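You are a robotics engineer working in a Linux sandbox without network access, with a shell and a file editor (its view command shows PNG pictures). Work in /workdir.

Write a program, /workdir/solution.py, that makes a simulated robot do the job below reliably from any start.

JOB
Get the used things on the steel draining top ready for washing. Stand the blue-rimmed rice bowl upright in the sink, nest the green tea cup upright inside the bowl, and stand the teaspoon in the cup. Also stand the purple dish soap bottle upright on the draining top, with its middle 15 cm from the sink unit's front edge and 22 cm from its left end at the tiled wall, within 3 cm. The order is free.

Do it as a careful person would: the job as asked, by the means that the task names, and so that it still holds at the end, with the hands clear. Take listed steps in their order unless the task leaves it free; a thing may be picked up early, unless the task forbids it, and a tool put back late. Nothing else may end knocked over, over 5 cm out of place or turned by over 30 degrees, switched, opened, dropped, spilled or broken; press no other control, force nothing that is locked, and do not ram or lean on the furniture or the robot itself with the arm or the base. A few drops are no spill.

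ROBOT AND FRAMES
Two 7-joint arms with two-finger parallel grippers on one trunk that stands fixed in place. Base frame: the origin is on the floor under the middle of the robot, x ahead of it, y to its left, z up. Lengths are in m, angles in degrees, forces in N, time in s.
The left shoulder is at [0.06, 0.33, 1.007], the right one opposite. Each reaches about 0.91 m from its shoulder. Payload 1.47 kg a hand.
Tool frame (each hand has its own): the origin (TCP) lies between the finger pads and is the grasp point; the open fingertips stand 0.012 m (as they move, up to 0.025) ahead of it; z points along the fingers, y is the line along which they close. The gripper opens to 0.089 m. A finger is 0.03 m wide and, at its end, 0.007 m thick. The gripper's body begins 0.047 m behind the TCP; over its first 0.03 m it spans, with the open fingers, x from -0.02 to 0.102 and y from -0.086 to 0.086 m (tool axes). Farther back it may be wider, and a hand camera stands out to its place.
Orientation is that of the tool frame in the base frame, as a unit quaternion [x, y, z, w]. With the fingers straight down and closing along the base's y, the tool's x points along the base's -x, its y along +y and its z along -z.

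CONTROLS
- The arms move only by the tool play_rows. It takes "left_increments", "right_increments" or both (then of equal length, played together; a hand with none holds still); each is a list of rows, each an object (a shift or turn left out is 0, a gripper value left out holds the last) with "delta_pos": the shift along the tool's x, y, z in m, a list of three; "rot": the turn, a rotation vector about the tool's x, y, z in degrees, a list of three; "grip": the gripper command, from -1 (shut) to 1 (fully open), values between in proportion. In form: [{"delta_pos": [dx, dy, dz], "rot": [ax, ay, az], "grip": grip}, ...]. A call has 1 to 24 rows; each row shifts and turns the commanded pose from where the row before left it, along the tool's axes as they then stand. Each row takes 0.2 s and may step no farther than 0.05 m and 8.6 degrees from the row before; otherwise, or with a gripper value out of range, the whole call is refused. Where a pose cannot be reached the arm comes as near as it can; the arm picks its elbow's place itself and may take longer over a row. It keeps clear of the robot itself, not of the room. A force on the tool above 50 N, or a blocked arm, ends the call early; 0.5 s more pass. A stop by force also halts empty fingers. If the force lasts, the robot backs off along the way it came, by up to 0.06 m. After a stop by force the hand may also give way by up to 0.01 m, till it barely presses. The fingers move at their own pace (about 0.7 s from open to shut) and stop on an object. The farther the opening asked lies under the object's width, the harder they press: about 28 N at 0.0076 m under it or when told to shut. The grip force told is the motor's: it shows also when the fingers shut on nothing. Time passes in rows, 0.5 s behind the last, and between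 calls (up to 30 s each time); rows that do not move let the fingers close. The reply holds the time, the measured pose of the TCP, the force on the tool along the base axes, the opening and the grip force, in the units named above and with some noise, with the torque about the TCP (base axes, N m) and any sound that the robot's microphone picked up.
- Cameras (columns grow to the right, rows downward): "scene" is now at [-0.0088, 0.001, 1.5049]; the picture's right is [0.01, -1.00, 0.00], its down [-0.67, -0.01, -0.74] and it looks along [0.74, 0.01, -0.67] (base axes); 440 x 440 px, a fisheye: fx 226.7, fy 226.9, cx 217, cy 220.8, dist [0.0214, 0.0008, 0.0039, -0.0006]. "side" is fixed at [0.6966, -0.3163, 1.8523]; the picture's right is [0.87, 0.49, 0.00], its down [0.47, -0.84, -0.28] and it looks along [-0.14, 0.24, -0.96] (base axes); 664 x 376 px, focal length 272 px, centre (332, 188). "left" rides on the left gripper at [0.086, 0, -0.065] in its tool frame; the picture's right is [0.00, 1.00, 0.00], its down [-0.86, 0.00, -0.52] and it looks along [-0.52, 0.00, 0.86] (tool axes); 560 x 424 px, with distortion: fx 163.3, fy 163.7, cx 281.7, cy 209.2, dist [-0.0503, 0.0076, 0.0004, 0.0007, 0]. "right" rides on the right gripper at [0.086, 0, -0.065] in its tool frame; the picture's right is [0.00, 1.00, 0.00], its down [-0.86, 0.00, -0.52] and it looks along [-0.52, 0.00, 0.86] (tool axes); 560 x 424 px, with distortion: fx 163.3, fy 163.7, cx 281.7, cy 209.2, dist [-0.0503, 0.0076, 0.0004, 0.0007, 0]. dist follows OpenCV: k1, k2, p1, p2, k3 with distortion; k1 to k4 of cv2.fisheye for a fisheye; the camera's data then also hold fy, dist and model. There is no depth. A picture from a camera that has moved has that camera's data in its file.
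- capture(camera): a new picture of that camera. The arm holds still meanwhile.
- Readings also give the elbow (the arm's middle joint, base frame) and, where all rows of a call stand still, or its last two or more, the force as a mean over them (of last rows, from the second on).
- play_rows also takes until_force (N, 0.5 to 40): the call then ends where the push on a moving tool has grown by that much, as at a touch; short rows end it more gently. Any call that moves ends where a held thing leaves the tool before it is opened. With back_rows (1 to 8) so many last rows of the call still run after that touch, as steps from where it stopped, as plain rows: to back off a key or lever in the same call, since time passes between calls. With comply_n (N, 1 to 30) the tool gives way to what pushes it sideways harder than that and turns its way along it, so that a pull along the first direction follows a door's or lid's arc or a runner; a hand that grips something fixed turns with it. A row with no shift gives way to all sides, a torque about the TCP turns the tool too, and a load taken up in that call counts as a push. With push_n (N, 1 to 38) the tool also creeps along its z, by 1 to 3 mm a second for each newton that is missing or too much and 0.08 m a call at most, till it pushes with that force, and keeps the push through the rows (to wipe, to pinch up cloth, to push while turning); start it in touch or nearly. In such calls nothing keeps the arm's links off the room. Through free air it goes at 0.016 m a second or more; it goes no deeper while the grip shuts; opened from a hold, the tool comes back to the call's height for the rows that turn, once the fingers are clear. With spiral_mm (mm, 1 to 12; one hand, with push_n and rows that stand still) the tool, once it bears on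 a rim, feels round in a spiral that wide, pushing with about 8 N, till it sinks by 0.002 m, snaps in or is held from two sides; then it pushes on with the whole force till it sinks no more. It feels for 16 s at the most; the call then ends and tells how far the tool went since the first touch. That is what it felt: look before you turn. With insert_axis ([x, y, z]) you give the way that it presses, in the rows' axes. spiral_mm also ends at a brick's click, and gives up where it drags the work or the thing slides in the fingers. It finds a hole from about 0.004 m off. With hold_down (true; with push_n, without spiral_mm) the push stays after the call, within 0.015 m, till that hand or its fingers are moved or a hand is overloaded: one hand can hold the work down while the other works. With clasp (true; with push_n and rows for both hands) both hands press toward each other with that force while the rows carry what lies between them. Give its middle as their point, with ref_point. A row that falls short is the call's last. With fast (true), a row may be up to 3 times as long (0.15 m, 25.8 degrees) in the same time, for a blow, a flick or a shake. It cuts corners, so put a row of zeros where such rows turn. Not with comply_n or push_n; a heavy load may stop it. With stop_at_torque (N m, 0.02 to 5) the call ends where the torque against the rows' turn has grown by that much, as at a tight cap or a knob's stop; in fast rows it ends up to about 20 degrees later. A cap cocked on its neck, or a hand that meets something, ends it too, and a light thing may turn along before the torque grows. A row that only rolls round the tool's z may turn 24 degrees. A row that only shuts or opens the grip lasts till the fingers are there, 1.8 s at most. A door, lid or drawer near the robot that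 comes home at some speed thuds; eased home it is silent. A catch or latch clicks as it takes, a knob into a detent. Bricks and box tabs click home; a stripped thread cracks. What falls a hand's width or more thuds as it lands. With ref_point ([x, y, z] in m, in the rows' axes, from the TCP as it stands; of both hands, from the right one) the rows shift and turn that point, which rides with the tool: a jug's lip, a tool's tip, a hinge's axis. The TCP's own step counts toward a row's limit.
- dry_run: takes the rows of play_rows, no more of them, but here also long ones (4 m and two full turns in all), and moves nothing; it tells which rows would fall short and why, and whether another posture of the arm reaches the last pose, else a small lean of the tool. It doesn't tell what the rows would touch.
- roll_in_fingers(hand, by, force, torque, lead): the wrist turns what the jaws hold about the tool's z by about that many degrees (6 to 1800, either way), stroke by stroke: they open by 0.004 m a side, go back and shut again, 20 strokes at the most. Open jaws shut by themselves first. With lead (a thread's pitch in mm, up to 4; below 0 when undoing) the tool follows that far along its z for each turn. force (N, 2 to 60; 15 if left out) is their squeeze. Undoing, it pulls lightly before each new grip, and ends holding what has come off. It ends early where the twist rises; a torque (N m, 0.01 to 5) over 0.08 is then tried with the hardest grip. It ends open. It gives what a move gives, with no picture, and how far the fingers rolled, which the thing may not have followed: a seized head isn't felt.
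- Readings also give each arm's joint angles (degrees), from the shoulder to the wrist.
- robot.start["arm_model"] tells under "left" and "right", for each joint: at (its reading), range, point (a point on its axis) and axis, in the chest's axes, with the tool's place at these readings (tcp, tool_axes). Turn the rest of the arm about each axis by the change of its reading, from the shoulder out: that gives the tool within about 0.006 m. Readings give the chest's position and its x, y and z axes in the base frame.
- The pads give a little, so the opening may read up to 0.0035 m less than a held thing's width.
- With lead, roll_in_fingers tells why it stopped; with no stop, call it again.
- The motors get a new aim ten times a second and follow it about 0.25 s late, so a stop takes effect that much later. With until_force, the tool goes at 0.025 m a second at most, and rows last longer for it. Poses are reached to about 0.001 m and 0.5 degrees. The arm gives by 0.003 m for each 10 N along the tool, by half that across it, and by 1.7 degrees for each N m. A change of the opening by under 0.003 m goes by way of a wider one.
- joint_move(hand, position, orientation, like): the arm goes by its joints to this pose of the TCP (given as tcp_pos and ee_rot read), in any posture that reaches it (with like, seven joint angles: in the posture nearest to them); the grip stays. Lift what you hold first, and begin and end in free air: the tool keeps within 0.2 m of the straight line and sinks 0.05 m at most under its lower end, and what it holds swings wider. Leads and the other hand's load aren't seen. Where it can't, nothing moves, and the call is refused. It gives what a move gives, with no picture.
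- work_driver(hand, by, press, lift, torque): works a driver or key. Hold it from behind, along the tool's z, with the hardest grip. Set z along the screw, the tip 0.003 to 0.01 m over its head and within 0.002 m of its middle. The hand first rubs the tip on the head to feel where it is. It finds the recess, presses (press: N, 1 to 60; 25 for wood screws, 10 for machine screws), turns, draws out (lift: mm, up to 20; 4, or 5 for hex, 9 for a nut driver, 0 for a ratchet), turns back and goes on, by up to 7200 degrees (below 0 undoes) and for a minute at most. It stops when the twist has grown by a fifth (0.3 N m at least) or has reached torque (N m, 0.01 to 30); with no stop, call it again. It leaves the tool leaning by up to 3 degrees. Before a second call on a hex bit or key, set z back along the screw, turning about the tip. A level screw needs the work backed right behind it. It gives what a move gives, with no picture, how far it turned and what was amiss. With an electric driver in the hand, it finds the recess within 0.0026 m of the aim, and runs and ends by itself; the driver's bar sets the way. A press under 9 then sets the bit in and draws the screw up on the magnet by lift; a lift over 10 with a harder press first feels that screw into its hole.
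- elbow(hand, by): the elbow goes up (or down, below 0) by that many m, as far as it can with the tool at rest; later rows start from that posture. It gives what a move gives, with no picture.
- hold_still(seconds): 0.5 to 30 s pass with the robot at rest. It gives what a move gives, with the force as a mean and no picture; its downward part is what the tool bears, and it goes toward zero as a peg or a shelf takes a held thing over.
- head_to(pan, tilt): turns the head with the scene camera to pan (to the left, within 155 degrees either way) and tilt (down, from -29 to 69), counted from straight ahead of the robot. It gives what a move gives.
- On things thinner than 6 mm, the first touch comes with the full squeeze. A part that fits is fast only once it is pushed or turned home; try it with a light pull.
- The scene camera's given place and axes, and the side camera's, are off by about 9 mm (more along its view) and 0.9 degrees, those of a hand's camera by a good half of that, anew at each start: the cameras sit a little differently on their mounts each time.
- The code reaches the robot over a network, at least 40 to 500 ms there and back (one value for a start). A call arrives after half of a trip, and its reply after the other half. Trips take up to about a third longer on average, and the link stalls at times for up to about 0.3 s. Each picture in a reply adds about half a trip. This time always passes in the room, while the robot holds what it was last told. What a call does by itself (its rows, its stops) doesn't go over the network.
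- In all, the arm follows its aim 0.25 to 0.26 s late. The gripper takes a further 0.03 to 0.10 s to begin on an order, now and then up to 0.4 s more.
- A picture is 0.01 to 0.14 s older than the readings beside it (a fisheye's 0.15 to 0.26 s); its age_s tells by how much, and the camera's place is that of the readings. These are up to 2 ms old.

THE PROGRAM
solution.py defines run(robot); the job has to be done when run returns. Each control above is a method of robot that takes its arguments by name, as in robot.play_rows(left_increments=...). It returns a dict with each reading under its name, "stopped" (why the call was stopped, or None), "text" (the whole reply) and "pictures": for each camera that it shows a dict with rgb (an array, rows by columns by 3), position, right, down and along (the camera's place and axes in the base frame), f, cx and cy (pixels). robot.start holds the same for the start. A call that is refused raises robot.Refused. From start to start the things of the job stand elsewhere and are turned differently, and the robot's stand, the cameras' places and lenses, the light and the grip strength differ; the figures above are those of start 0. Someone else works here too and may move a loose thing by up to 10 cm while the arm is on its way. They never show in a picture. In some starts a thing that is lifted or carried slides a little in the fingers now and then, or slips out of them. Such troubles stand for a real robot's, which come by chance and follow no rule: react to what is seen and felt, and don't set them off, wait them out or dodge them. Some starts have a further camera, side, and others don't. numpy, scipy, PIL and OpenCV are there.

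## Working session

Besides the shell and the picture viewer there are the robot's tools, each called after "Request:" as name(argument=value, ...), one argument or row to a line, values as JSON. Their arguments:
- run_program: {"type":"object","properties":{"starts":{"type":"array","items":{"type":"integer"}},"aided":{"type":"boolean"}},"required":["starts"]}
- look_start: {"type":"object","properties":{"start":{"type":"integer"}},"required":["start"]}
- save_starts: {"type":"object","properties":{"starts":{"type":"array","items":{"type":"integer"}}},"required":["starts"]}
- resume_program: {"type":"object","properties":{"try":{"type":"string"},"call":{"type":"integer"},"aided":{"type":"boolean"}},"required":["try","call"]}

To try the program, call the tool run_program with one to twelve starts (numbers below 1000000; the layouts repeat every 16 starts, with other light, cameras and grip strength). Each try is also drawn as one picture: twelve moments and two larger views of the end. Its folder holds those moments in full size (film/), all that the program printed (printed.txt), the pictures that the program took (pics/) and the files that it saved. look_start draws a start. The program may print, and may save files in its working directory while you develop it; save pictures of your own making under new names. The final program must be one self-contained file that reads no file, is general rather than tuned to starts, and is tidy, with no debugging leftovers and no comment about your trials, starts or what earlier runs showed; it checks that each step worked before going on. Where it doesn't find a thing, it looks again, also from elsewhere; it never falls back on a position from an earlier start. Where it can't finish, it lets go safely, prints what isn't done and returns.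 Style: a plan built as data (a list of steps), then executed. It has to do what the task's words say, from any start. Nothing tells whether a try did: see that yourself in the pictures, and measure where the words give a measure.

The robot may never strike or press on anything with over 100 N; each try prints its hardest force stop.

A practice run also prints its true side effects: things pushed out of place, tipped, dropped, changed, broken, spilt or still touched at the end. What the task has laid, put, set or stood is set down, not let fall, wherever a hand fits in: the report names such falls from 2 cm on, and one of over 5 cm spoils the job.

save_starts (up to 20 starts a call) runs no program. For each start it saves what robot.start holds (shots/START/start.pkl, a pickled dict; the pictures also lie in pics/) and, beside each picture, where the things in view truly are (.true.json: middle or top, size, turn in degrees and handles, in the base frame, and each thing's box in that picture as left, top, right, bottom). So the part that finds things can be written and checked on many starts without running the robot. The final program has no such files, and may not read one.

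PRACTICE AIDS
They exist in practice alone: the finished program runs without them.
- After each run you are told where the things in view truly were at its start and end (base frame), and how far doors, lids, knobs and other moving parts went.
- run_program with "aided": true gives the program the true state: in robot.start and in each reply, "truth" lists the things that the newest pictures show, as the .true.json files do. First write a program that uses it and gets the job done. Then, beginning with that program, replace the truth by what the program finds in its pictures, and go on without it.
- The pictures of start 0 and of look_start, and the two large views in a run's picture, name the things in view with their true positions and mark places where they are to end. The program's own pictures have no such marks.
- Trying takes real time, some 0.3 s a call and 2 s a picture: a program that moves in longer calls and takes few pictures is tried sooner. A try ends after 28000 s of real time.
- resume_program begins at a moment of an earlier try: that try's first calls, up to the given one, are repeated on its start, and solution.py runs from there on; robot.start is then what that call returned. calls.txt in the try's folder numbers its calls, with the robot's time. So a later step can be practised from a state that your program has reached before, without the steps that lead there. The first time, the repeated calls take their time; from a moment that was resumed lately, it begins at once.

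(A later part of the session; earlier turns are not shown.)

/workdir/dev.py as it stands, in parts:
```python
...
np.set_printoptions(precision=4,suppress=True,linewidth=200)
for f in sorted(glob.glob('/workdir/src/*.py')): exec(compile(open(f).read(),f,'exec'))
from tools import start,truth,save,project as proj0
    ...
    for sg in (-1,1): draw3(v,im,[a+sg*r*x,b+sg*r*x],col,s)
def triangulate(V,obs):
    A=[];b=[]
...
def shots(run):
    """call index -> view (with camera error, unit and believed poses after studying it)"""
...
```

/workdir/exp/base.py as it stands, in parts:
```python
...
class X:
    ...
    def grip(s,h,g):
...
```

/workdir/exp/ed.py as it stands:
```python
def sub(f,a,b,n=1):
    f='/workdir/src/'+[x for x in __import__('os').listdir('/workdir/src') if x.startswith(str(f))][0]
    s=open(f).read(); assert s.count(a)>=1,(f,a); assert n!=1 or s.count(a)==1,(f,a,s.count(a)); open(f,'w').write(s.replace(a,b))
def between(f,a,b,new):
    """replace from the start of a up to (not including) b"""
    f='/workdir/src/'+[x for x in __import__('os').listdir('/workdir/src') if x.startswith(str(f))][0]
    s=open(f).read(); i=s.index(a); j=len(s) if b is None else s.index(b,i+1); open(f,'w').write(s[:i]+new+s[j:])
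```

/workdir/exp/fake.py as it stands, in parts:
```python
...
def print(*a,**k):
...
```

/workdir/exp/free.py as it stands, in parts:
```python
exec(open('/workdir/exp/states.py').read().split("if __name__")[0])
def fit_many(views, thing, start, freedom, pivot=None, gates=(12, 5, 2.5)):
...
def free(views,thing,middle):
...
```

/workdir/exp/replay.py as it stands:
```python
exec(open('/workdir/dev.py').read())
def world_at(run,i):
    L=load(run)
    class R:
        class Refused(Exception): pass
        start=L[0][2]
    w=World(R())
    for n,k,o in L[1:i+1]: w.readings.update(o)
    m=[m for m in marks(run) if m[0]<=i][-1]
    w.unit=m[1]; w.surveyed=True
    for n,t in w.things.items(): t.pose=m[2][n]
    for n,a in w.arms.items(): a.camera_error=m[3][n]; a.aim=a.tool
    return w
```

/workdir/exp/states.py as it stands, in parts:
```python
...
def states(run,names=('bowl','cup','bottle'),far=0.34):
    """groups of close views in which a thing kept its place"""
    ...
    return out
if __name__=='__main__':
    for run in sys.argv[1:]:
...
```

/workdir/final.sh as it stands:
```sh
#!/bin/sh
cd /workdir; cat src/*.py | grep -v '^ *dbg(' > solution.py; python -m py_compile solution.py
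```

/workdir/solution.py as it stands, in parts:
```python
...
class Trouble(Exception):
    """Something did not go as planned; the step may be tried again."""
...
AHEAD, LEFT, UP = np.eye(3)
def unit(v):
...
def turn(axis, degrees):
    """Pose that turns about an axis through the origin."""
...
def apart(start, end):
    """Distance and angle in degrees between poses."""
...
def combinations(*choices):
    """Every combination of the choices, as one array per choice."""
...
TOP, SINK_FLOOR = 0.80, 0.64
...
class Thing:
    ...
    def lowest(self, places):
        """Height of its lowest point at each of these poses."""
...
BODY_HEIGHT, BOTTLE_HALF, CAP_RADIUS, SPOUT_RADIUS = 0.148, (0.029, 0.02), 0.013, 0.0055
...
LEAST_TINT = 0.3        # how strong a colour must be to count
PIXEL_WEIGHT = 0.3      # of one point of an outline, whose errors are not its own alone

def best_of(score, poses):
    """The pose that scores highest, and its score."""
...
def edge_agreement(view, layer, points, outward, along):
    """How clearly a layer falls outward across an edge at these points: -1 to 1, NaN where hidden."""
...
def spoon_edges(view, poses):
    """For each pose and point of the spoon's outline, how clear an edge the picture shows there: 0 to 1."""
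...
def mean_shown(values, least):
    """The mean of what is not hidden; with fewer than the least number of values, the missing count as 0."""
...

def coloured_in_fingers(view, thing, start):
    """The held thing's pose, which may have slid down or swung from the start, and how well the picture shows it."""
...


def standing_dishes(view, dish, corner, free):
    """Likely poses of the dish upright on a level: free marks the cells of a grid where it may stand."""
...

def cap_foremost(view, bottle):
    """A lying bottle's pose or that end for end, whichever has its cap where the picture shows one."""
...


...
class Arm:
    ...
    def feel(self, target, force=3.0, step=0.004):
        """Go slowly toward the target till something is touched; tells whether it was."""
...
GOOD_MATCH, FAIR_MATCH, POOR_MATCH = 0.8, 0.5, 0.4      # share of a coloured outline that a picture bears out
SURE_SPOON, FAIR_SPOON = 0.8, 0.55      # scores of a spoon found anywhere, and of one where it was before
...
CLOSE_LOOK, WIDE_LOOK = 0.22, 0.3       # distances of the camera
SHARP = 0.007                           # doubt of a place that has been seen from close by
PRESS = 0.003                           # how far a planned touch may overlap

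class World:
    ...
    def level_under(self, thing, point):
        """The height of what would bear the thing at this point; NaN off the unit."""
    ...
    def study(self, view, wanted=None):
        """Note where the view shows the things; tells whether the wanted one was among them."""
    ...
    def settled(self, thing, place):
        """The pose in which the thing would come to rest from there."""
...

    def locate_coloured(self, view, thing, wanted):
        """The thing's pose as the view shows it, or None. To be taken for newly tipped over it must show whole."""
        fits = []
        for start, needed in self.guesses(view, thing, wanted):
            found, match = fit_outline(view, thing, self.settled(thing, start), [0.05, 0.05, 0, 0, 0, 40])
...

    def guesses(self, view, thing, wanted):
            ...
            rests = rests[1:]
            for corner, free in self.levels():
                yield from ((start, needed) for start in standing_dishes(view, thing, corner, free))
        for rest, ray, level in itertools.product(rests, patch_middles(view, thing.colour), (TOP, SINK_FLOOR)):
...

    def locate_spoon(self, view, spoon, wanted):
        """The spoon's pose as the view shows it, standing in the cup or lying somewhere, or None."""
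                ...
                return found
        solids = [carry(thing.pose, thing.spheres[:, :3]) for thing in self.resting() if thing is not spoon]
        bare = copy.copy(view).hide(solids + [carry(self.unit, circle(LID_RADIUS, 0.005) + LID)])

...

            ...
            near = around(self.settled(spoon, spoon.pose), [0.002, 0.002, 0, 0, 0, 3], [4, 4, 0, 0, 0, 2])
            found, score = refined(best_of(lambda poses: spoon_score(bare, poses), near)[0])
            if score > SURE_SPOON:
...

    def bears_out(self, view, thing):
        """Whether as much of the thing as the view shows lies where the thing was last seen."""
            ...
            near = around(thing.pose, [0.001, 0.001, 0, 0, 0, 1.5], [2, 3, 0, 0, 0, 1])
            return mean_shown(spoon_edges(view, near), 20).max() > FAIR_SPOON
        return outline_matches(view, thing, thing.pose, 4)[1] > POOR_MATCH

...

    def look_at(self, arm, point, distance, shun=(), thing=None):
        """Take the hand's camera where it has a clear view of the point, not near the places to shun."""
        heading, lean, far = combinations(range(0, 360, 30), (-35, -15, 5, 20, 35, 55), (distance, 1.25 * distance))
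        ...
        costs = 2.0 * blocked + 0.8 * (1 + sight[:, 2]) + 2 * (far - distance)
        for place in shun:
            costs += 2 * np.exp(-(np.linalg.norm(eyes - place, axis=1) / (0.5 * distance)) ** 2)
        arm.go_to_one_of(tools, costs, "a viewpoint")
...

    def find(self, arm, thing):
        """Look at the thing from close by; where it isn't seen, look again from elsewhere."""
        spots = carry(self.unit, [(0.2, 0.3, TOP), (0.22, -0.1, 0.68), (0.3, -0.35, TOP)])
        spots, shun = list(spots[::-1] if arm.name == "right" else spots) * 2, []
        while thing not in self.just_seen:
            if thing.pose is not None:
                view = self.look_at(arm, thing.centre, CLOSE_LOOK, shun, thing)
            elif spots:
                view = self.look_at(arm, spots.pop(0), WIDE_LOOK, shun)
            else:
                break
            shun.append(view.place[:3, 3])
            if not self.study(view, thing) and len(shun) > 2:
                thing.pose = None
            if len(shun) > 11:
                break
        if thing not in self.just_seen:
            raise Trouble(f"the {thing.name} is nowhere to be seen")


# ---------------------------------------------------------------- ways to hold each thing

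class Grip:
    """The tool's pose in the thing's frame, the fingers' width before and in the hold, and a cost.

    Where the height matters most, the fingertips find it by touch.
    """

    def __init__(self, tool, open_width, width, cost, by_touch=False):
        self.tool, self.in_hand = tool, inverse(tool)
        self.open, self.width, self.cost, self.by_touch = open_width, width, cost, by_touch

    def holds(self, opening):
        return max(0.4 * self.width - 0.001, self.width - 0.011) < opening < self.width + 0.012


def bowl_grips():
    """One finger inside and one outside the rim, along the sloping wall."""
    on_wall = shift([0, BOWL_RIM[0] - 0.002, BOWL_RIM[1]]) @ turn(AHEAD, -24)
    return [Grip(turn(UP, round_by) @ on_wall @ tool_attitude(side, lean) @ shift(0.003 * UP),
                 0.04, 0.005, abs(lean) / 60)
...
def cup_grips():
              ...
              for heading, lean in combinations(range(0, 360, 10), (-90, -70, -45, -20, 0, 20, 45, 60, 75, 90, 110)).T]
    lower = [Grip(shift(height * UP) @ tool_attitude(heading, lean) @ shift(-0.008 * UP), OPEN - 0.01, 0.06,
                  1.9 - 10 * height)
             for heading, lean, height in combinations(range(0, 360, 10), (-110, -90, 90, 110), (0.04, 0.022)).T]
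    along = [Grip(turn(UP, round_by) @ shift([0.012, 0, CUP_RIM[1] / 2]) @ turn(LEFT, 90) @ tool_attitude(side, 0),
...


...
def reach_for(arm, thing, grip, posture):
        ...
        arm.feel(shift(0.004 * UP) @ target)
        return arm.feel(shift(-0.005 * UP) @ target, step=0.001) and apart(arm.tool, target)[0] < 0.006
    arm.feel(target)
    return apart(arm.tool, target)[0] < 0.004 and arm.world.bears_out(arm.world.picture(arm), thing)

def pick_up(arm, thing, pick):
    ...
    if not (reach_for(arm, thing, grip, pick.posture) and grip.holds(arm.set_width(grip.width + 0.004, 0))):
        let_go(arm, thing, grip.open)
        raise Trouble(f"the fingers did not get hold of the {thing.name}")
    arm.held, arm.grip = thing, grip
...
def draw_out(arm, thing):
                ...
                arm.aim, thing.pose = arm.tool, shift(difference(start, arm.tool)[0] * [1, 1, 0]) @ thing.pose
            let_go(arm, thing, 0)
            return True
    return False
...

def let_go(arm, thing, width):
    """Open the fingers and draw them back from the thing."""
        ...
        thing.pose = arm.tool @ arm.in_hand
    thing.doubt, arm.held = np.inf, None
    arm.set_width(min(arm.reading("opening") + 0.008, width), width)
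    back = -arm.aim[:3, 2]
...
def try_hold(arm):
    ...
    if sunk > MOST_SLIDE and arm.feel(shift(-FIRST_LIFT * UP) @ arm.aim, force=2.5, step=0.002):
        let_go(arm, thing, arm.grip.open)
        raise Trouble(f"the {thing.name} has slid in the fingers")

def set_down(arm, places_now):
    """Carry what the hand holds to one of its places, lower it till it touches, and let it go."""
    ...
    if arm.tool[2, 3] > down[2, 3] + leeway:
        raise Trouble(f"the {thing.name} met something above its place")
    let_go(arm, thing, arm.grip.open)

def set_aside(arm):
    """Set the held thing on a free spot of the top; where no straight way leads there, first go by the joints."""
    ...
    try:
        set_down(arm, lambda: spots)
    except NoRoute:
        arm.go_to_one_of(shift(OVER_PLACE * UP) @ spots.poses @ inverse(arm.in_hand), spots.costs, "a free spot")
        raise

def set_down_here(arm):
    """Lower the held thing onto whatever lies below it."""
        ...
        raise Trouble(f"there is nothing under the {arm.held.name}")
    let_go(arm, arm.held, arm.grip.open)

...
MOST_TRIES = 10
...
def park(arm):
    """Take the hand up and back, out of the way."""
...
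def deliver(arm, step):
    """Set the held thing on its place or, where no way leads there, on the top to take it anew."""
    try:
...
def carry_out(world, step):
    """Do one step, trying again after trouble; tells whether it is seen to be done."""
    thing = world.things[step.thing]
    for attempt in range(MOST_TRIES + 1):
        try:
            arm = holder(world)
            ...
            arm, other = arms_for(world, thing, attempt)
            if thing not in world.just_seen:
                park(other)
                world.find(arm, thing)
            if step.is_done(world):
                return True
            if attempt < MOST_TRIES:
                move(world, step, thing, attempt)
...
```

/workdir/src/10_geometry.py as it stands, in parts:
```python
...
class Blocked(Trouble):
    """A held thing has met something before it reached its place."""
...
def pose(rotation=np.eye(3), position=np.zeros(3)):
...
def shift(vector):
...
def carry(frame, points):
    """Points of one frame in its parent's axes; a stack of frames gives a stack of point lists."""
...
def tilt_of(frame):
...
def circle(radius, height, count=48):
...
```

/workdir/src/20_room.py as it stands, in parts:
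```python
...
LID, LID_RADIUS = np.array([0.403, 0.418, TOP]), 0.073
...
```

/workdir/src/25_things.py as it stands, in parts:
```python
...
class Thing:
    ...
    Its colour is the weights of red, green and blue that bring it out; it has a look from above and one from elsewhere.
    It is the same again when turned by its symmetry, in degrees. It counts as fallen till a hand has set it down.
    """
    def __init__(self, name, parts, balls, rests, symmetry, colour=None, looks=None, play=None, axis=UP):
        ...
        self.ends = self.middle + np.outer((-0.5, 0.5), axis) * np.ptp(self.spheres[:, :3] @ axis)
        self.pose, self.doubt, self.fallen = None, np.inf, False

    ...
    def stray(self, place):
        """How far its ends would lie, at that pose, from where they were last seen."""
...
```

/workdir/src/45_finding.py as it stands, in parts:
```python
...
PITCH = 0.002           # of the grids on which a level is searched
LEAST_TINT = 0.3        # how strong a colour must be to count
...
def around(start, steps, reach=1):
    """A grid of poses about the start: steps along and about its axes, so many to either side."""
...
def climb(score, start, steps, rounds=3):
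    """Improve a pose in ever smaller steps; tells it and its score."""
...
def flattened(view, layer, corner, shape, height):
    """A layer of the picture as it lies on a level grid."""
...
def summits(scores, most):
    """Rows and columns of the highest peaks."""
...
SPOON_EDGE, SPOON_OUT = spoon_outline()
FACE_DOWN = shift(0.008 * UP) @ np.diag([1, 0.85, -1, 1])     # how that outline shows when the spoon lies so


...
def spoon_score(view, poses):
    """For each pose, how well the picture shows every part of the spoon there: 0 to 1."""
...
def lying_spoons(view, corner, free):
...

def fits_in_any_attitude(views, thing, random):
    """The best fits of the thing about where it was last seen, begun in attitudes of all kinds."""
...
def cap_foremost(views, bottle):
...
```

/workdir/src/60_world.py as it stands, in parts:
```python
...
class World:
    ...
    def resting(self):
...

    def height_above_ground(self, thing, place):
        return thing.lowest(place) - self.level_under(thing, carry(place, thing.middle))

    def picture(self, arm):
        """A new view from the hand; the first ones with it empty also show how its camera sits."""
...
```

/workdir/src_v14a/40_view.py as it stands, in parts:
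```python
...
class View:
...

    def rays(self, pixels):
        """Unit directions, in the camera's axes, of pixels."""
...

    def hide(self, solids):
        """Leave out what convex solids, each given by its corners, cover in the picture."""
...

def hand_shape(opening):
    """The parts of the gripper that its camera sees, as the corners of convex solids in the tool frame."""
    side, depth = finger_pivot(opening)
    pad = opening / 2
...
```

```bash
cd /workdir; cat exp/regress.py; grep -n "\.rays(\|meets_level\|patch_middles" src/*.py exp/*.py dev.py | cut -c1-140 | head -20; cat > /tmp/t1.py <<'EOF'
exec(open('/workdir/exp/states.py').read().split("if __name__")[0])
def patches(views, colour, corner, free, height, thr):
    shown = [flattened(view, view.coloured(colour), corner, free.shape, height) > thr for view in views]
    scores = np.prod([cv2.GaussianBlur(np.float32(flat), None, 0.035 / PITCH) for flat in shown], 0) ** (1/len(views)) * free
    return [(carry(corner, [row * PITCH, column * PITCH, height]), scores[row, column]) for row, column in summits(scores, 2)]
for run in ('24_5','24_6','24_8','24_17','24_21','24_22'):
    for s in states(run):
        if len(s['views'])>=2 and s['tilt']>5:
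          for thr in (0.6,1.0):
            o=[]; B=[]
            for v in s['views'][:6]:
                w=world_at(run,v.c['i']); th=w.things[s['name']]
                b=copy.copy(v).hide([carry(t.pose,t.spheres[:,:3]) for t in w.resting() if t is not th and not (th.name=='cup' and t.name=='bowl')]); B.append(b)
                c=sorted([p for corner,free in w.levels() for p in patches([b],th.colour,corner,free,0.03,thr)],key=lambda p:-p[1])
                o.append(' '.join('%d/%.2f'%(1000*np.linalg.norm(p-s['c']),x) for p,x in c[:2]))
            c=max([p for corner,free in w.levels() for h in (0,0.02,0.04,0.06,0.08,0.1) for p in patches(B[:3],th.colour,corner,free,h,thr)],key=lambda p:p[1],default=(0,0))
            print(run,s['name'],s['tilt'],thr,'3v %d/%.2f'%(1000*np.linalg.norm(c[0]-s['c']),c[1]),' | '.join(o))
EOF
python /tmp/t1.py
```

```text
# detection regression on recorded pictures: from scratch, wanted
exec(open('/workdir/exp/replay.py').read())
NAMES={'bowl':'used rice bowl','cup':'tea cup','spoon':'teaspoon','bottle':'dish soap bottle'}
MID={'bowl':.0305,'cup':.039,'bottle':.0945,'spoon':.003}
import collections
names=sys.argv[1].split(',')
for run in sys.argv[2:]:
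    S=shots(run); w=world_at(run,20); res=collections.Counter()
    keys=[k for k in sorted(S) if k>13]
    for k in keys[::max(1,len(keys)//24)]:
        v=S[k]; w.unit=v.unit
        for n in names:
            for m,t in w.things.items(): t.pose=v.poses[m]
            th=w.things[n]; th.pose=None; t=v.truth.get(NAMES[n])
            if v.opening<.07 and v.arm.reading('grasp_force')>5: continue
            f=w.locate_coloured(v,th,True)
            if f is None:
                d=t and np.linalg.norm(v.place[:3,3]-t['centre'])
                res[n,'miss' if t and d<.33 else 'none']+=1
                if t and d<.33: print('  miss',run,k,n,round(d,2))
            else:
                e=1 if not t else np.linalg.norm(carry(f,[0,0,MID[n]])-t['centre'])
                d=np.linalg.norm(v.place[:3,3]-f[:3,3])
                ok=e<.004+.03*d and abs(tilt_of(f)-t['tilt'])<20
                res[n,'ok' if ok else 'FALSE']+=1
                if not ok: print('  FALSE',run,k,n,'err %.3f dist %.2f tilt %d'%(e,d,tilt_of(f)),f[:3,3])
    print(run,dict(res),flush=True)
src/40_view.py:88:    def meets_level(self, ray, height):
src/45_finding.py:306:def patch_middles(view, colour):
src/45_finding.py:310:    return [view.rays(middles[k])[0] for k in 1 + np.argsort(-sizes[1:, -1])[:2] if sizes[k, -1] > 60]
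src/60_world.py:155:        for rest, ray, level in itertools.product(rests, patch_middles(view, thing.colour), (TOP, SINK_FLOOR)):
src/60_world.py:156:            middle = view.meets_level(ray, level + 0.8 * carry(rest, thing.middle)[2])
dev.py:53:        P=V[k].place; d=P[:3,:3]@V[k].rays([[u,w]])[0]; M=np.eye(3)-np.outer(d,d); A.append(M); b.append(M@P[:3,3])
24_5 cup 52 0.6 3v 17/0.42 30/0.42 249/0.00 | 30/0.29
24_5 cup 52 1.0 3v 18/0.36 30/0.35 309/0.00 | 31/0.24
24_6 bowl 46 0.6 3v 13/0.26 30/0.13 192/0.00 | 34/0.76 237/0.61 | 26/0.28 196/0.03 | 124/0.15 69/0.08 | 14/0.51 214/0.01 | 16/0.22 194/0.00
24_6 bowl 46 1.0 3v 13/0.21 30/0.10 192/0.00 | 34/0.74 243/0.38 | 27/0.24 196/0.02 | 123/0.11 69/0.06 | 14/0.48 215/0.01 | 16/0.18 194/0.00
24_6 cup 29 0.6 3v 55/0.24 24/0.33 187/0.00 | 44/0.17 203/0.01
24_6 cup 29 1.0 3v 55/0.17 25/0.25 187/0.00 | 46/0.11 200/0.00
24_8 cup 118 0.6 3v 17/0.64 17/0.63 | 19/0.55 259/0.01 | 16/0.54 228/0.01 | 18/0.59 353/0.05 | 18/0.57 262/0.00
24_8 cup 118 1.0 3v 18/0.61 17/0.58 | 19/0.50 | 16/0.52 228/0.00 | 19/0.57 | 18/0.52 325/0.00
24_8 cup 122 0.6 3v 15/0.61 17/0.54 229/0.01 | 18/0.58 664/0.16
24_8 cup 122 1.0 3v 16/0.58 17/0.51 229/0.00 | 19/0.56
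24_8 bottle 36 0.6 3v 48/0.54 62/0.65 116/0.06 | 62/0.62 115/0.07 | 74/0.68 154/0.05 | 79/0.50 125/0.12 | 72/0.71 160/0.00
24_8 bottle 36 1.0 3v 50/0.34 62/0.46 116/0.04 | 64/0.33 115/0.04 | 70/0.40 159/0.03 | 82/0.29 123/0.07 | 72/0.43 160/0.00
24_8 bottle 36 0.6 3v 32/0.57 62/0.67 113/0.02 | 67/0.63 151/0.09 | 68/0.70 124/0.02 | 77/0.69 188/0.00 | 59/0.56 114/0.08 | 77/0.68 142/0.11
24_8 bottle 36 1.0 3v 23/0.27 62/0.17 113/0.01 | 65/0.35 150/0.05 | 67/0.40 124/0.02 | 75/0.51 188/0.00 | 60/0.38 114/0.06 | 75/0.41 141/0.07
24_17 cup 97 0.6 3v 11/0.62 28/0.56 152/0.12 | 27/0.50 285/0.00 | 32/0.54 156/0.03 | 33/0.57 | 26/0.48 141/0.12 | 29/0.41
24_17 cup 97 1.0 3v 11/0.58 27/0.52 147/0.01 | 27/0.45 285/0.00 | 31/0.50 | 31/0.52 | 26/0.44 141/0.02 | 29/0.38
24_21 bowl 30 0.6 3v 50/0.09 52/0.08 36/0.07 | 60/0.09 165/0.01 | 57/0.08 66/0.08
24_21 bowl 30 1.0 3v 51/0.06 48/0.05 40/0.05 | 57/0.07 165/0.01 | 57/0.06 66/0.06
24_21 cup 141 0.6 3v 7/0.60 24/0.49 145/0.07 | 29/0.44 281/0.00 | 34/0.61 167/0.07 | 27/0.46 | 26/0.56 151/0.12 | 255/0.61 101/0.60
24_21 cup 141 1.0 3v 7/0.56 24/0.45 145/0.02 | 28/0.38 281/0.00 | 32/0.57 166/0.02 | 26/0.41 | 24/0.52 149/0.01 | 255/0.58 98/0.57
```

```bash
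cd /workdir; cat > /tmp/t2.py <<'EOF'
exec(open('/workdir/exp/states.py').read().split("if __name__")[0])
def patches(view, colour, corner, free, height):
    flat = flattened(view, view.coloured(colour), corner, free.shape, height) > 2 * LEAST_TINT
    scores = cv2.GaussianBlur(np.float32(flat), None, 0.035 / PITCH) * free
    return [(carry(corner, [row * PITCH, column * PITCH, height]), scores[row, column]) for row, column in summits(scores, 2)]
MID={'bowl':.0305,'cup':.039,'bottle':.0945}
for run in sys.argv[1:]:
    for s in states(run):
        if len(s['views'])>=2 and s['tilt']>5:
            V=s['views'][:3]; v=V[0]
            w=world_at(run,v.c['i']); th=w.things[s['name']]
            b=copy.copy(v).hide([carry(t.pose,t.spheres[:,:3]) for t in w.resting() if t is not th and not (th.name=='cup' and t.name=='bowl')])
            c=max([p for corner,free in w.levels() for p in patches(b,th.colour,corner,free,0.7*th.middle[2])],key=lambda p:p[1])[0]
            for gates in ((20,10,5),(36,18,9,5)):
                random=np.random.default_rng(1); t=time.time()
                starts=pose(Rotation.random(40, random).as_matrix(), c+random.normal(0,0.012,(40,3))) @ shift(-th.middle)
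                rough=[fit_outline(V, th, start, [0.04] * 3 + [40] * 3, gates=gates) for start in starts]
                F=[fit_outline(V, th, start, [0.01] * 3 + [20] * 3, gates=(5, 2.5)) for start, _ in sorted(rough, key=lambda fit: -fit[1])[:12]]
                if th.name=='bottle': F=[(cap_foremost(V,P),m) for P,m in F]
                F.sort(key=lambda f: -(f[1]-10*np.fmax(w.height_above_ground(th,f[0])-0.01,0)))
                good=[np.linalg.norm(carry(P,[0,0,MID[th.name]])-s['c'])<0.009 and abs(tilt_of(P)-s['tilt'])<10 for P,m in F]
                print(run,th.name,s['tilt'],len(V),'rough %d'%(1000*np.linalg.norm(c-s['c'])),gates[0],'%.0fs'%(time.time()-t),' '.join('%s%d'%('+' if g else '-',100*m) for g,(P,m) in zip(good,F)),flush=True)
EOF
(python /tmp/t2.py 24_5 24_6 24_17 24_21 > /tmp/a.txt & python /tmp/t2.py 24_8 > /tmp/b.txt; wait); cat /tmp/a.txt /tmp/b.txt
```

```text
24_5 cup 52 2 rough 27 20 8s +96 +95 +95 +95 +95 -58 -58 -55 -54 -53 -53 -52
24_5 cup 52 2 rough 27 36 8s +96 +96 +95 +95 +95 -56 -54 -54 -54 -53 -53 -52
24_6 bowl 46 3 rough 34 20 8s +91 +90 +90 +90 +90 +90 +89 -40 -38 -34 -28 -26
24_6 bowl 46 3 rough 34 36 9s +91 +90 +90 +90 +90 +90 +90 +90 +90 +90 +90 -40
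24_6 cup 29 2 rough 27 20 6s +97 +97 +97 +97 +97 -56 -50 -47 -51 -41 -40 -40
24_6 cup 29 2 rough 27 36 7s +98 +98 +98 +97 +96 +96 +96 -58 -56 -54 -39 -42
24_17 cup 97 3 rough 25 20 7s +74 +74 +74 +74 -45 -45 -45 -44 -40 -39 -36 -34
24_17 cup 97 3 rough 25 36 10s +75 +74 +74 +73 +73 -46 -44 -43 -43 -42 -42 -42
24_21 bowl 30 3 rough 58 20 7s +100 +100 +100 +100 +100 +100 +100 +100 +100 +99 +99 +99
24_21 bowl 30 3 rough 58 36 8s +100 +100 +100 +100 +100 +100 +100 +100 +100 +99 +99 +99
24_21 cup 141 3 rough 22 20 7s +73 +73 +72 +72 +71 +71 -42 -40 -39 -38 -37 -37
24_21 cup 141 3 rough 22 36 10s +73 +73 +72 +72 +72 +72 +72 +71 +71 +71 +71 -40
24_8 cup 118 3 rough 14 20 9s +71 +70 +70 +70 +70 +70 +69 +69 -49 -47 -46 -46
24_8 cup 118 3 rough 14 36 11s +70 +70 +70 +70 +70 +70 +70 +70 +69 +69 -53 -46
24_8 cup 122 2 rough 15 20 6s +61 -60 +60 +58 -57 -57 +53 -52 -47 -46 -38 -38
24_8 cup 122 2 rough 15 36 6s +60 -59 -58 -57 -57 -56 -56 -56 -56 -38 -38 -38
24_8 bottle 36 3 rough 25 20 7s +65 +62 +57 +57 -56 +51 +51 +42 -35 -31 -29 -33
24_8 bottle 36 3 rough 25 36 10s +64 +64 +64 +63 +61 -56 -56 +55 +52 -51 -51 +50
24_8 bottle 36 3 rough 27 20 8s +70 +70 +69 +69 +69 +69 +65 +63 +63 -63 +59 -56
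24_8 bottle 36 3 rough 27 36 11s +70 +69 +69 +68 +65 +64 +64 +63 -63 +63 +63 +63
```

```bash
cd /workdir; cat > /tmp/t3.py <<'EOF'
exec(open('/workdir/exp/replay.py').read())
def sc(v,poses): return np.maximum(spoon_score(v,poses),spoon_score(v,poses@FACE_DOWN))
for run in sys.argv[1:]:
    S=shots(run); ids=[i for i,v in S.items() if v.arm and v.opening>0.02 and not 0.05<v.opening<0.07 and v.unit is not None]
    lo,hi={'24_6':(190,245),'24_24':(84,150),'24_1':(150,275),'24_22':(60,260),'24_8':(280,420),'24_21':(80,240)}[run]
    ids=[i for i in ids if lo<=i<=hi]; B=[]
    for i in ids:
        v=S[i]; w=world_at(run,i); s=v.truth.get('teaspoon')
        if any(np.linalg.norm(v.place[:3,3]-b.place[:3,3])<0.06 for b in B[-8:]): continue
        solids=[carry(t.pose,t.spheres[:,:3]) for t in w.resting() if t is not w.spoon]
        bare=copy.copy(v).hide(solids+[carry(w.unit,circle(LID_RADIUS,0.005)+LID)])
        fits=[climb(lambda p: sc(bare,p),p,[.001,.001,0,0,0,1.5],2) for c,f in w.levels() for p in lying_spoons(bare,c,f)]
        o=[]
        for P,x in fits:
            if x>0.5:
                near=around(P,[0.002,0.002,0,0,0,2],[2,2,0,0,0,1])
                other=max([sc(b,near).max() for b in B[-8:]],default=0)
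                ok=s is not None and np.linalg.norm(P[:3,3]-s['centre'])<0.015
                if ok or other>0.4: o.append('%s %.2f/%.2f'%('T' if ok else 'f',x,other))
        B.append(bare)
        print(run,i,s and s['tilt'],' '.join(o),flush=True)
EOF
(python /tmp/t3.py 24_6 24_24 24_1 > /tmp/a.txt & python /tmp/t3.py 24_22 24_8 24_21 > /tmp/b.txt; wait); cat /tmp/a.txt /tmp/b.txt | awk 'NF>3'; cat /tmp/a.txt /tmp/b.txt | wc -l
```

```text
24_6 194 180 T 0.67/0.00
24_6 197 180 T 0.66/0.66
24_6 200 180 T 0.63/0.64 T 0.56/0.67
24_6 203 180 f 0.56/0.41
24_6 207 180 T 0.90/0.68 f 0.59/0.49 f 0.62/0.50
24_6 211 180 f 0.50/0.46 f 0.62/0.40
24_6 219 180 f 0.71/0.53 f 0.66/0.57 f 0.64/0.49 T 0.88/0.89 f 0.52/0.40
24_6 222 180 f 0.72/0.61 f 0.62/0.54 f 0.60/0.56 f 0.53/0.44 f 0.57/0.61 T 0.89/0.88 f 0.59/0.59 f 0.51/0.57
24_6 225 180 f 0.64/0.52 f 0.56/0.67
24_6 232 180 T 0.66/0.79 f 0.59/0.42 f 0.53/0.42
24_6 243 180 f 0.52/0.41 f 0.60/0.53 f 0.58/0.57 f 0.53/0.53 T 0.86/0.88 f 0.58/0.59 f 0.53/0.58
24_24 88 180 T 0.62/0.48
24_24 91 180 T 0.69/0.44
24_24 108 180 T 0.69/0.65
24_1 151 3 T 0.93/0.00
24_1 205 125 f 0.66/0.45
24_1 266 125 f 0.54/0.50
24_22 67 3 f 0.57/0.51 f 0.59/0.55 f 0.62/0.58 f 0.61/0.59 f 0.53/0.56 f 0.55/0.54 f 0.67/0.59 f 0.53/0.50 f 0.50/0.42 f 0.51/0.47
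24_22 83 3 f 0.51/0.43
24_22 86 3 T 0.62/0.43 f 0.51/0.49
24_22 90 3 T 0.81/0.93
24_22 107 3 T 0.94/0.50 f 0.74/0.47 f 0.63/0.43 f 0.73/0.44 f 0.63/0.42 f 0.68/0.45
24_22 137 3 T 0.89/0.07
24_22 153 4 T 0.62/0.32
24_22 157 4 T 0.95/0.56
24_8 296 3 T 0.79/0.10
24_8 299 3 T 0.52/0.32 f 0.59/0.44
24_8 310 3 T 0.86/0.77
24_8 314 3 T 0.82/0.72 f 0.71/0.52 f 0.63/0.42 f 0.65/0.46
24_8 318 3 f 0.65/0.57 f 0.56/0.58 f 0.51/0.53 f 0.54/0.56 f 0.51/0.60 f 0.54/0.50
24_8 367 3 f 0.65/0.40 f 0.67/0.41 f 0.66/0.48 f 0.60/0.52 f 0.63/0.53 f 0.58/0.51 f 0.71/0.43 f 0.55/0.51
24_8 370 3 f 0.61/0.66 f 0.61/0.52
24_8 373 3 T 0.71/0.36
24_8 377 3 T 0.78/0.44
24_8 380 3 f 0.53/0.58
24_8 384 3 T 0.86/0.82
24_8 387 3 f 0.50/0.44
24_8 390 3 f 0.59/0.42 f 0.51/0.55 f 0.52/0.47
24_21 86 3 T 0.95/0.02
24_21 89 3 f 0.51/0.44
24_21 92 3 T 0.95/0.73 f 0.65/0.41 f 0.65/0.67 f 0.66/0.69 f 0.67/0.68 f 0.61/0.58 f 0.72/0.50 f 0.55/0.45
24_21 95 3 f 0.58/0.42 f 0.53/0.53
24_21 100 3 f 0.55/0.53
24_21 105 3 T 0.93/0.94 f 0.72/0.43
24_21 109 3 f 0.59/0.55 f 0.65/0.58 f 0.65/0.49 f 0.64/0.44
24_21 113 3 f 0.61/0.60 f 0.55/0.54 f 0.61/0.42 f 0.51/0.48 f 0.54/0.50
24_21 117 3 T 0.95/0.94
24_21 124 3 f 0.65/0.58 f 0.60/0.51 f 0.71/0.53 f 0.57/0.49 f 0.69/0.57 f 0.64/0.57 f 0.66/0.69 f 0.58/0.41 f 0.53/0.62
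24_21 139 3 f 0.56/0.42
24_21 170 3 f 0.51/0.47
24_21 210 3 f 0.51/0.50
93
```

```bash
cd /workdir; cat > /tmp/e2.py <<'EOF'
exec(open('/workdir/exp/ed.py').read())
sub(25,'''It is the same again when turned by its symmetry, in degrees. It counts as fallen till a hand has set it down.''',
 '''It is the same again when turned by its symmetry, in degrees. Once it has fallen or been fumbled it counts as
    upset, and may lie anyhow, till a hand has set it down.''')
sub(25,'self.pose, self.doubt, self.fallen =','self.pose, self.doubt, self.upset =')
# view: rays and meets_level are no longer needed
between(40,'    def rays(self, pixels):','    def hide(self','')
between(40,'''
    def meets_level(''','''

def hand_shape''','')
# finding
between(45,'def fits_in_any_attitude(','def coloured_in_fingers','''def fit_any_attitude(views, thing, middle, random):
    """The thing's pose about that point, lying in any way, and the share of its outline that matches."""
    starts = pose(Rotation.random(48, random).as_matrix(), random.normal(middle, 0.012, (48, 3))) @ shift(-thing.middle)
    rough = [fit_outline(views, thing, start, [0.04] * 3 + [40] * 3, gates=(36, 18, 9, 5)) for start in starts]
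    fine = [fit_outline(views, thing, start, [0.01] * 3 + [20] * 3, gates=(5, 2.5))
            for start, _ in sorted(rough, key=lambda fit: -fit[1])[:12]]
    return max(fine, key=lambda fit: fit[1])


''')
between(45,'def cap_foremost(',None,'''def patches(view, thing, corner, free):
    """Where over a level the thing's middle would be, by patches of its colour, and how dense each patch is."""
    height = 0.75 * thing.middle[2]
    flat = flattened(view, view.coloured(thing.colour), corner, free.shape, height) > 2 * LEAST_TINT
    density = cv2.GaussianBlur(np.float32(flat), None, 0.035 / PITCH) * free
    return [(carry(corner, [row * PITCH, column * PITCH, height]), density[row, column])
            for row, column in summits(density, 2) if density[row, column] > LEAST_DENSITY]


def cap_foremost(views, bottle):
    """The bottle's pose or that end for end, whichever has its cap where the pictures show one."""
    poses = np.array([bottle, bottle @ shift(BODY_HEIGHT * UP) @ turn(AHEAD, 180)])
    heights = np.linspace(0.153, 0.186, 12)
    cap, along = carry(poses, np.outer(heights, UP)), poses[:, None, :3, 2]
    radii = np.where(heights < 0.17, CAP_RADIUS, SPOUT_RADIUS)[:, None]
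    edges = np.hstack([edge_agreement(view, view.detail, cap + way * radii, way, along) for view in views
                       for across in [unit(np.cross(along, cap - view.place[:3, 3]))] for way in (across, -across)])
    return poses[np.argmax(np.nan_to_num(np.maximum(edges, -0.5 * edges), nan=0.15).mean(-1))]
''')
sub(45,'''PIXEL_WEIGHT = 0.3 ''','''LEAST_DENSITY = 0.04    # how much of its surroundings it must fill to count as a patch
PIXEL_WEIGHT = 0.3 ''')
sub(45,'''FACE_DOWN = shift(0.008 * UP) @ np.diag([1, 0.85, -1, 1])     # how that outline shows when the spoon lies so
''','''FACE_DOWN = shift(0.008 * UP) @ np.diag([1, 0.85, -1, 1])     # what becomes of that outline when it lies so
''')
# world
sub(60,'''    def height_above_ground(self, thing, place):
        return thing.lowest(place) - self.level_under(thing, carry(place, thing.middle))

''','')
sub(60,'''PRESS = 0.003 ''','''MOST_LOOKS = 18                         # in one search for a thing
PRESS = 0.003 ''')
between(60,'    def locate_coloured(','    def locate_spoon(','''    def fit_at_rest(self, views, thing, start):
        """Fit the thing, resting on its ground, about that pose; tells its pose and how well that matches."""
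        found, match = fit_outline(views, thing, self.settled(thing, start), [0.05, 0.05, 0, 0, 0, 40])
        borne = abs(thing.lowest(found) - self.level_under(thing, carry(found, thing.middle))) < 0.015
        return found, match * borne

    def without_others(self, view, thing):
        """The view with the other things left out, except the bowl for the cup, which may be in it."""
        return copy.copy(view).hide([carry(other.pose, other.spheres[:, :3]) for other in self.resting()
                                     if other is not thing and (thing, other) != (self.cup, self.bowl)])

    def locate_coloured(self, view, thing, wanted):
        """The thing's pose as the view shows it, about where it was or standing anywhere, or None."""
        if thing.upset and thing.pose is not None and self.bears_out(view, thing):
            return thing.pose
        fits = []
        for start, needed in self.guesses(view, thing, wanted):
            found, match = self.fit_at_rest([view], thing, start)
            fits += [(found, match)] * int(match >= needed)
            if match >= GOOD_MATCH:
                break
        return max(fits, key=lambda fit: fit[1], default=(None, 0))[0]

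    def guesses(self, view, thing, wanted):
        """Poses in which the view might show the thing, likely ones first, and the match that each needs."""
        if thing.pose is not None:
            yield thing.pose, POOR_MATCH
        needed = FAIR_MATCH if wanted or thing.pose is None else GOOD_MATCH
        for level in self.levels():
            if thing is self.bottle:
                starts = [shift(middle) @ turn(UP, yaw) for middle, _ in patches(view, thing, *level)
                          for yaw in range(0, 180, 45)]
            else:
                starts = standing_dishes(view, thing, *level)
            yield from ((start, needed) for start in starts)

''')
between(60,'        solids = [carry(thing.pose','        fits = []\n        if lay','''        bare = self.without_others(view, spoon).hide([carry(self.unit, circle(LID_RADIUS, 0.005) + LID)])

        def likeness(poses):
            face_down = spoon_score(bare, poses @ FACE_DOWN) if spoon.upset else 0
            return np.maximum(spoon_score(bare, poses), face_down)

        def refined(start):
            return climb(likeness, start, [0.001, 0.001, 0, 0, 0, 1.5], 2)

''')
sub(60,'refined(best_of(lambda poses: spoon_score(bare, poses), near)[0])','refined(best_of(likeness, near)[0])')
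sub(60,'''            for corner, free in self.levels():
                fits += [fit for fit in map(refined, lying_spoons(bare, corner, free))''','''            for level in self.levels():
                fits += [fit for fit in map(refined, lying_spoons(bare, *level))''')
sub(60,'''            return mean_shown(spoon_edges(view, near), 20).max() > FAIR_SPOON''','''            near = np.vstack([near, near @ FACE_DOWN]) if thing.upset else near
            return mean_shown(spoon_edges(view, near), 20).max() > FAIR_SPOON''')
sub(60,'''    def look_at(self, arm, point, distance, shun=(), thing=None):
        """Take the hand's camera where it has a clear view of the point, not near the places to shun."""''','''    def look_at(self, arm, point, distance, earlier=(), thing=None):
        """Take the hand's camera where it has a clear view of the point, not near where earlier views were taken."""''')
sub(60,'''        for place in shun:
            costs += 2 * np.exp(-(np.linalg.norm(eyes - place, axis=1)''','''        for view in earlier:
            costs += 2 * np.exp(-(np.linalg.norm(eyes - view.place[:3, 3], axis=1)''')
between(60,'    def find(self',None,'''    def find(self, arm, thing):
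        """Look at the thing from close by; where it isn't seen, look again from elsewhere."""
        spots = carry(self.unit, [(0.2, 0.3, TOP), (0.22, -0.1, 0.68), (0.3, -0.35, TOP)])
        spots, views = list(spots[::-1] if arm.name == "right" else spots) * 2, []
        while len(views) < MOST_LOOKS and (spots or thing.pose is not None):
            if thing.pose is None:
                views.append(self.look_at(arm, spots.pop(0), WIDE_LOOK, views))
            else:
                views.append(self.look_at(arm, thing.centre, CLOSE_LOOK, views, thing))
            seen = self.study(views[-1], thing)
            if thing.colour and (thing.upset or (not seen and len(views) > 1)):
                middle = thing.centre if seen else self.densest_patch(views[-1], thing)
                if middle is not None and self.examine(arm, thing, middle, views):
                    return
            elif thing in self.just_seen:
                return
            if not seen and len(views) > 2:
                thing.pose = None
        raise Trouble(f"the {thing.name} is nowhere to be seen")

    def densest_patch(self, view, thing):
        """Where the view shows most of the thing's colour, or None."""
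        found = [patch for level in self.levels() for patch in patches(self.without_others(view, thing), thing, *level)]
        return max(found, key=lambda patch: patch[1], default=(None, 0))[0]

    def examine(self, arm, thing, middle, views):
        """Add views of a point from three sides and learn how the thing lies there; tells whether it does."""
        sides = []
        for _ in range(3):
            sides.append(self.look_at(arm, middle, CLOSE_LOOK, sides, thing))
        views += sides
        found, match = fit_any_attitude(sides, thing, middle, self.random)
        if match < FAIR_MATCH:
            return False
        alike = (cap_foremost(sides, found) if thing is self.bottle else found) @ thing.spins
        askew = alike[np.argmax((alike[:, 2, :3] @ thing.rests[:, 2, :3].T).max(1))]
        at_rest, rest_match = self.fit_at_rest(sides, thing, askew)
        thing.pose, thing.doubt, thing.upset = at_rest if rest_match > match - 0.06 else askew, SHARP / 2, True
        return True
''')
# handling
sub(70,'''             for heading, lean, height in combinations(range(0, 360, 10), (-110, -90, 90, 110), (0.04, 0.022)).T]''',
'''             for heading, lean, height in combinations(range(0, 360, 10), leans, (0.04, 0.022)).T]''')
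sub(70,'''    lower = [Grip(''','''    leans = np.outer((-1, 1), range(50, 190, 20)).ravel()
    lower = [Grip(''')
sub(70,'''        return arm.feel(shift(-0.005 * UP) @ target, step=0.001) and apart(arm.tool, target)[0] < 0.006
''','''        arm.feel(shift(-0.005 * UP) @ target, step=0.001)
        return apart(arm.tool, target)[0] < 0.007
''')
sub(70,'''        let_go(arm, thing, grip.open)
        raise Trouble(f"the fingers did not''','''        let_go(arm, thing, grip.open, upset=True)
        raise Trouble(f"the fingers did not''')
sub(70,'''            let_go(arm, thing, 0)
''','''            let_go(arm, thing, 0, thing.upset)
''')
sub(70,'''def let_go(arm, thing, width):''','''def let_go(arm, thing, width, upset):''')
sub(70,'''    thing.doubt, arm.held = np.inf, None
''','''    thing.doubt, thing.upset, arm.held = np.inf, upset, None
''')
sub(70,'''        let_go(arm, thing, arm.grip.open)
        raise Trouble(f"the {thing.name} has slid''','''        let_go(arm, thing, arm.grip.open, thing.upset)
        raise Trouble(f"the {thing.name} has slid''')
sub(70,'''        raise Trouble(f"the {thing.name} met something above its place")
    let_go(arm, thing, arm.grip.open)''','''        raise Blocked(f"the {thing.name} met something above its place")
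    let_go(arm, thing, arm.grip.open, upset=False)''')
sub(70,'''        set_down(arm, lambda: spots)
''','''        set_down(arm, lambda: spots)
    except Blocked:
        set_down_here(arm)
''')
sub(70,'''    let_go(arm, arm.held, arm.grip.open)''','''    let_go(arm, arm.held, arm.grip.open, upset=True)''')
# plan
sub(80,'''where no way leads there, on the top''','''where it cannot get there, on the top''')
sub(80,'''    except NoRoute:
        set_aside(arm)''','''    except (NoRoute, Blocked):
        set_aside(arm)''')
sub(80,'''            let_go(arm, thing, arm.grip.open)
''','''            let_go(arm, thing, arm.grip.open, upset=True)
''')
sub(80,'''            if thing not in world.just_seen:
                park(other)
                world.find(arm, thing)
            if step.is_done(world):
                return True
''','''            if thing.upset or thing not in world.just_seen:
                park(other)
                world.find(arm, thing)
            set_anew = thing.upset and thing is not world.spoon and attempt < MOST_TRIES / 2
            if step.is_done(world) and not set_anew:
                thing.upset = False
                return True
''')
sub(80,'''    """Do one step, trying again after trouble; tells whether it is seen to be done."""''','''    """Do one step, trying again after trouble; tells whether it is seen to be done.

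    A dish or bottle that has fallen into its place is taken up and set down properly, if that can be done.
    """''')
EOF
python /tmp/e2.py; sed -n 80,92p src/40_view.py; awk 'length>120{print FILENAME": "FNR}' src/*.py; ./final.sh; python -m pyflakes solution.py 2>&1 | head; grep -n "fallen" src/*.py
```

```text
def hand_shape(opening):
    """The parts of the gripper that its camera sees, as the corners of convex solids in the tool frame."""
    side, depth = finger_pivot(opening)
    pad = opening / 2

    def joined(near, far):
        return np.vstack([corners_of((-x, x), ys, (z,)) for x, ys, z in (near, far)])

    half = np.array([joined((.016, (pad, pad + .013), depth + .03), (.016, (pad, pad + .007), depth + .061)),
                     joined((.016, (pad + .004, side + .012), depth), (.016, (pad, pad + .013), depth + .03)),
                     joined((.016, (.01, .06), -.07), (.016, (pad + .004, side + .012), depth)),
                     joined((.04, (0, .06), -.085), (.021, (0, .045), -.046))])
    return np.concatenate([half, half * [1, -1, 1]])
python3.13: No module named pyflakes
src/25_things.py:20:    It is the same again when turned by its symmetry, in degrees. Once it has fallen or been fumbled it counts as
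src/80_plan.py:185:    A dish or bottle that has fallen into its place is taken up and set down properly, if that can be done.
```

```bash
cd /workdir; cat > /tmp/e3.py <<'EOF'
exec(open('/workdir/exp/ed.py').read())
sub(60,'''        if thing.upset and thing.pose is not None and self.bears_out(view, thing):
''','''        if self.seen_askew(thing) and self.bears_out(view, thing):
''')
sub(60,'''    def fit_at_rest(''','''    def seen_askew(self, thing):
        """Whether the thing was last seen in none of its ways of resting; one view cannot better such a pose."""
        return thing.pose is not None and thing.doubt < np.inf and thing.stray(self.settled(thing, thing.pose)) > 0.002

    def fit_at_rest(''')
sub(60,'''thing.pose, thing.doubt, thing.upset = at_rest if rest_match > match - 0.06 else askew, SHARP / 2, True''',
'''thing.pose, thing.doubt = at_rest if rest_match > match - 0.06 else askew, SHARP / 2''')
EOF
python /tmp/e3.py; sed -i 's/^def triangulate/def _triangulate/' dev.py
sed "s#/workdir/src/\*.py#/workdir/src_v13/*.py#" dev.py > /tmp/dev13.py; sed "s#/workdir/dev.py#/tmp/dev13.py#" exp/replay.py > /tmp/replay13.py; sed "s#/workdir/exp/replay.py#/tmp/replay13.py#" exp/regress.py > /tmp/regress13.py
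R="22_33 22_36 22_37 22_39 22_45 22_46 22_49 22_50 22_51 22_52 22_53 22_54"
(PYTHONPATH=/workdir python exp/regress.py bottle,bowl,cup $R > /tmp/a.txt 2>&1 & PYTHONPATH=/workdir python /tmp/regress13.py bottle,bowl,cup $R > /tmp/b.txt 2>&1; wait); for f in a b; do echo $f; for n in bottle bowl cup; do echo $n miss $(grep -c "  miss .* $n" /tmp/$f.txt) false $(grep -c "FALSE .* $n err" /tmp/$f.txt) ok $(grep -o "('$n', 'ok'): [0-9]*" /tmp/$f.txt | awk '{s+=$3} END{print s}'); done; done; diff <(grep "^  " /tmp/a.txt) <(grep "^  " /tmp/b.txt) | head -50
```

```text
a
bottle miss 0 false 0 ok
bowl miss 0 false 0 ok
cup miss 0 false 0 ok
b
bottle miss 0 false 0 ok
bowl miss 0 false 0 ok
cup miss 0 false 0 ok
1,3c1,3
<   File "/workdir/exp/regress.py", line 2, in <module>
<     exec(open('/workdir/exp/replay.py').read())
<     ~~~~^^^^^^^^^^^^^^^^^^^^^^^^^^^^^^^^^^^^^^^
---
>   File "/tmp/regress13.py", line 2, in <module>
>     exec(open('/tmp/replay13.py').read())
>     ~~~~^^^^^^^^^^^^^^^^^^^^^^^^^^^^^^^^^
6c6
<   File "/workdir/src/10_geometry.py", line 9, in <module>
---
>   File "/workdir/src_v13/10_geometry.py", line 9, in <module>
```

```bash
cd /workdir; cat /tmp/a.txt | tail; which python; echo $PYTHONPATH
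```

```text
Traceback (most recent call last):
  File "/workdir/exp/regress.py", line 2, in <module>
    exec(open('/workdir/exp/replay.py').read())
    ~~~~^^^^^^^^^^^^^^^^^^^^^^^^^^^^^^^^^^^^^^^
  File "<string>", line 1, in <module>
  File "<string>", line 4, in <module>
  File "/workdir/src/10_geometry.py", line 9, in <module>
    import cv2
ModuleNotFoundError: No module named 'cv2'
/bin/python
```

```bash
cd /workdir; R="22_33 22_36 22_37 22_39 22_45 22_46 22_49 22_50 22_51 22_52 22_53 22_54"
(python exp/regress.py bottle,bowl,cup $R > /tmp/a.txt 2>&1 & python /tmp/regress13.py bottle,bowl,cup $R > /tmp/b.txt 2>&1; wait); for f in a b; do echo $f; for n in bottle bowl cup; do echo $n miss $(grep -c "  miss .* $n" /tmp/$f.txt) false $(grep -c "FALSE .* $n err" /tmp/$f.txt) ok $(grep -o "('$n', 'ok'): [0-9]*" /tmp/$f.txt | awk '{s+=$3} END{print s}'); done; done; diff <(grep "^  " /tmp/a.txt) <(grep "^  " /tmp/b.txt) | head -60
```

```text
a
bottle miss 4 false 2 ok 64
bowl miss 0 false 0 ok 172
cup miss 21 false 2 ok 132
b
bottle miss 4 false 1 ok 61
bowl miss 0 false 0 ok 172
cup miss 21 false 2 ok 132
6a7
>   miss 22_37 129 bottle 0.15
11d11
<   miss 22_45 123 bottle 0.24
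19c19
<   FALSE 22_50 116 bottle err 0.021 dist 0.55 tilt 0 [ 0.8267 -0.4449  0.8   ]
---
>   FALSE 22_50 116 bottle err 0.024 dist 0.55 tilt 0 [ 0.8244 -0.4432  0.8   ]
27d26
<   FALSE 22_52 140 bottle err 0.023 dist 0.49 tilt 0 [ 0.6269 -0.453   0.8   ]
```

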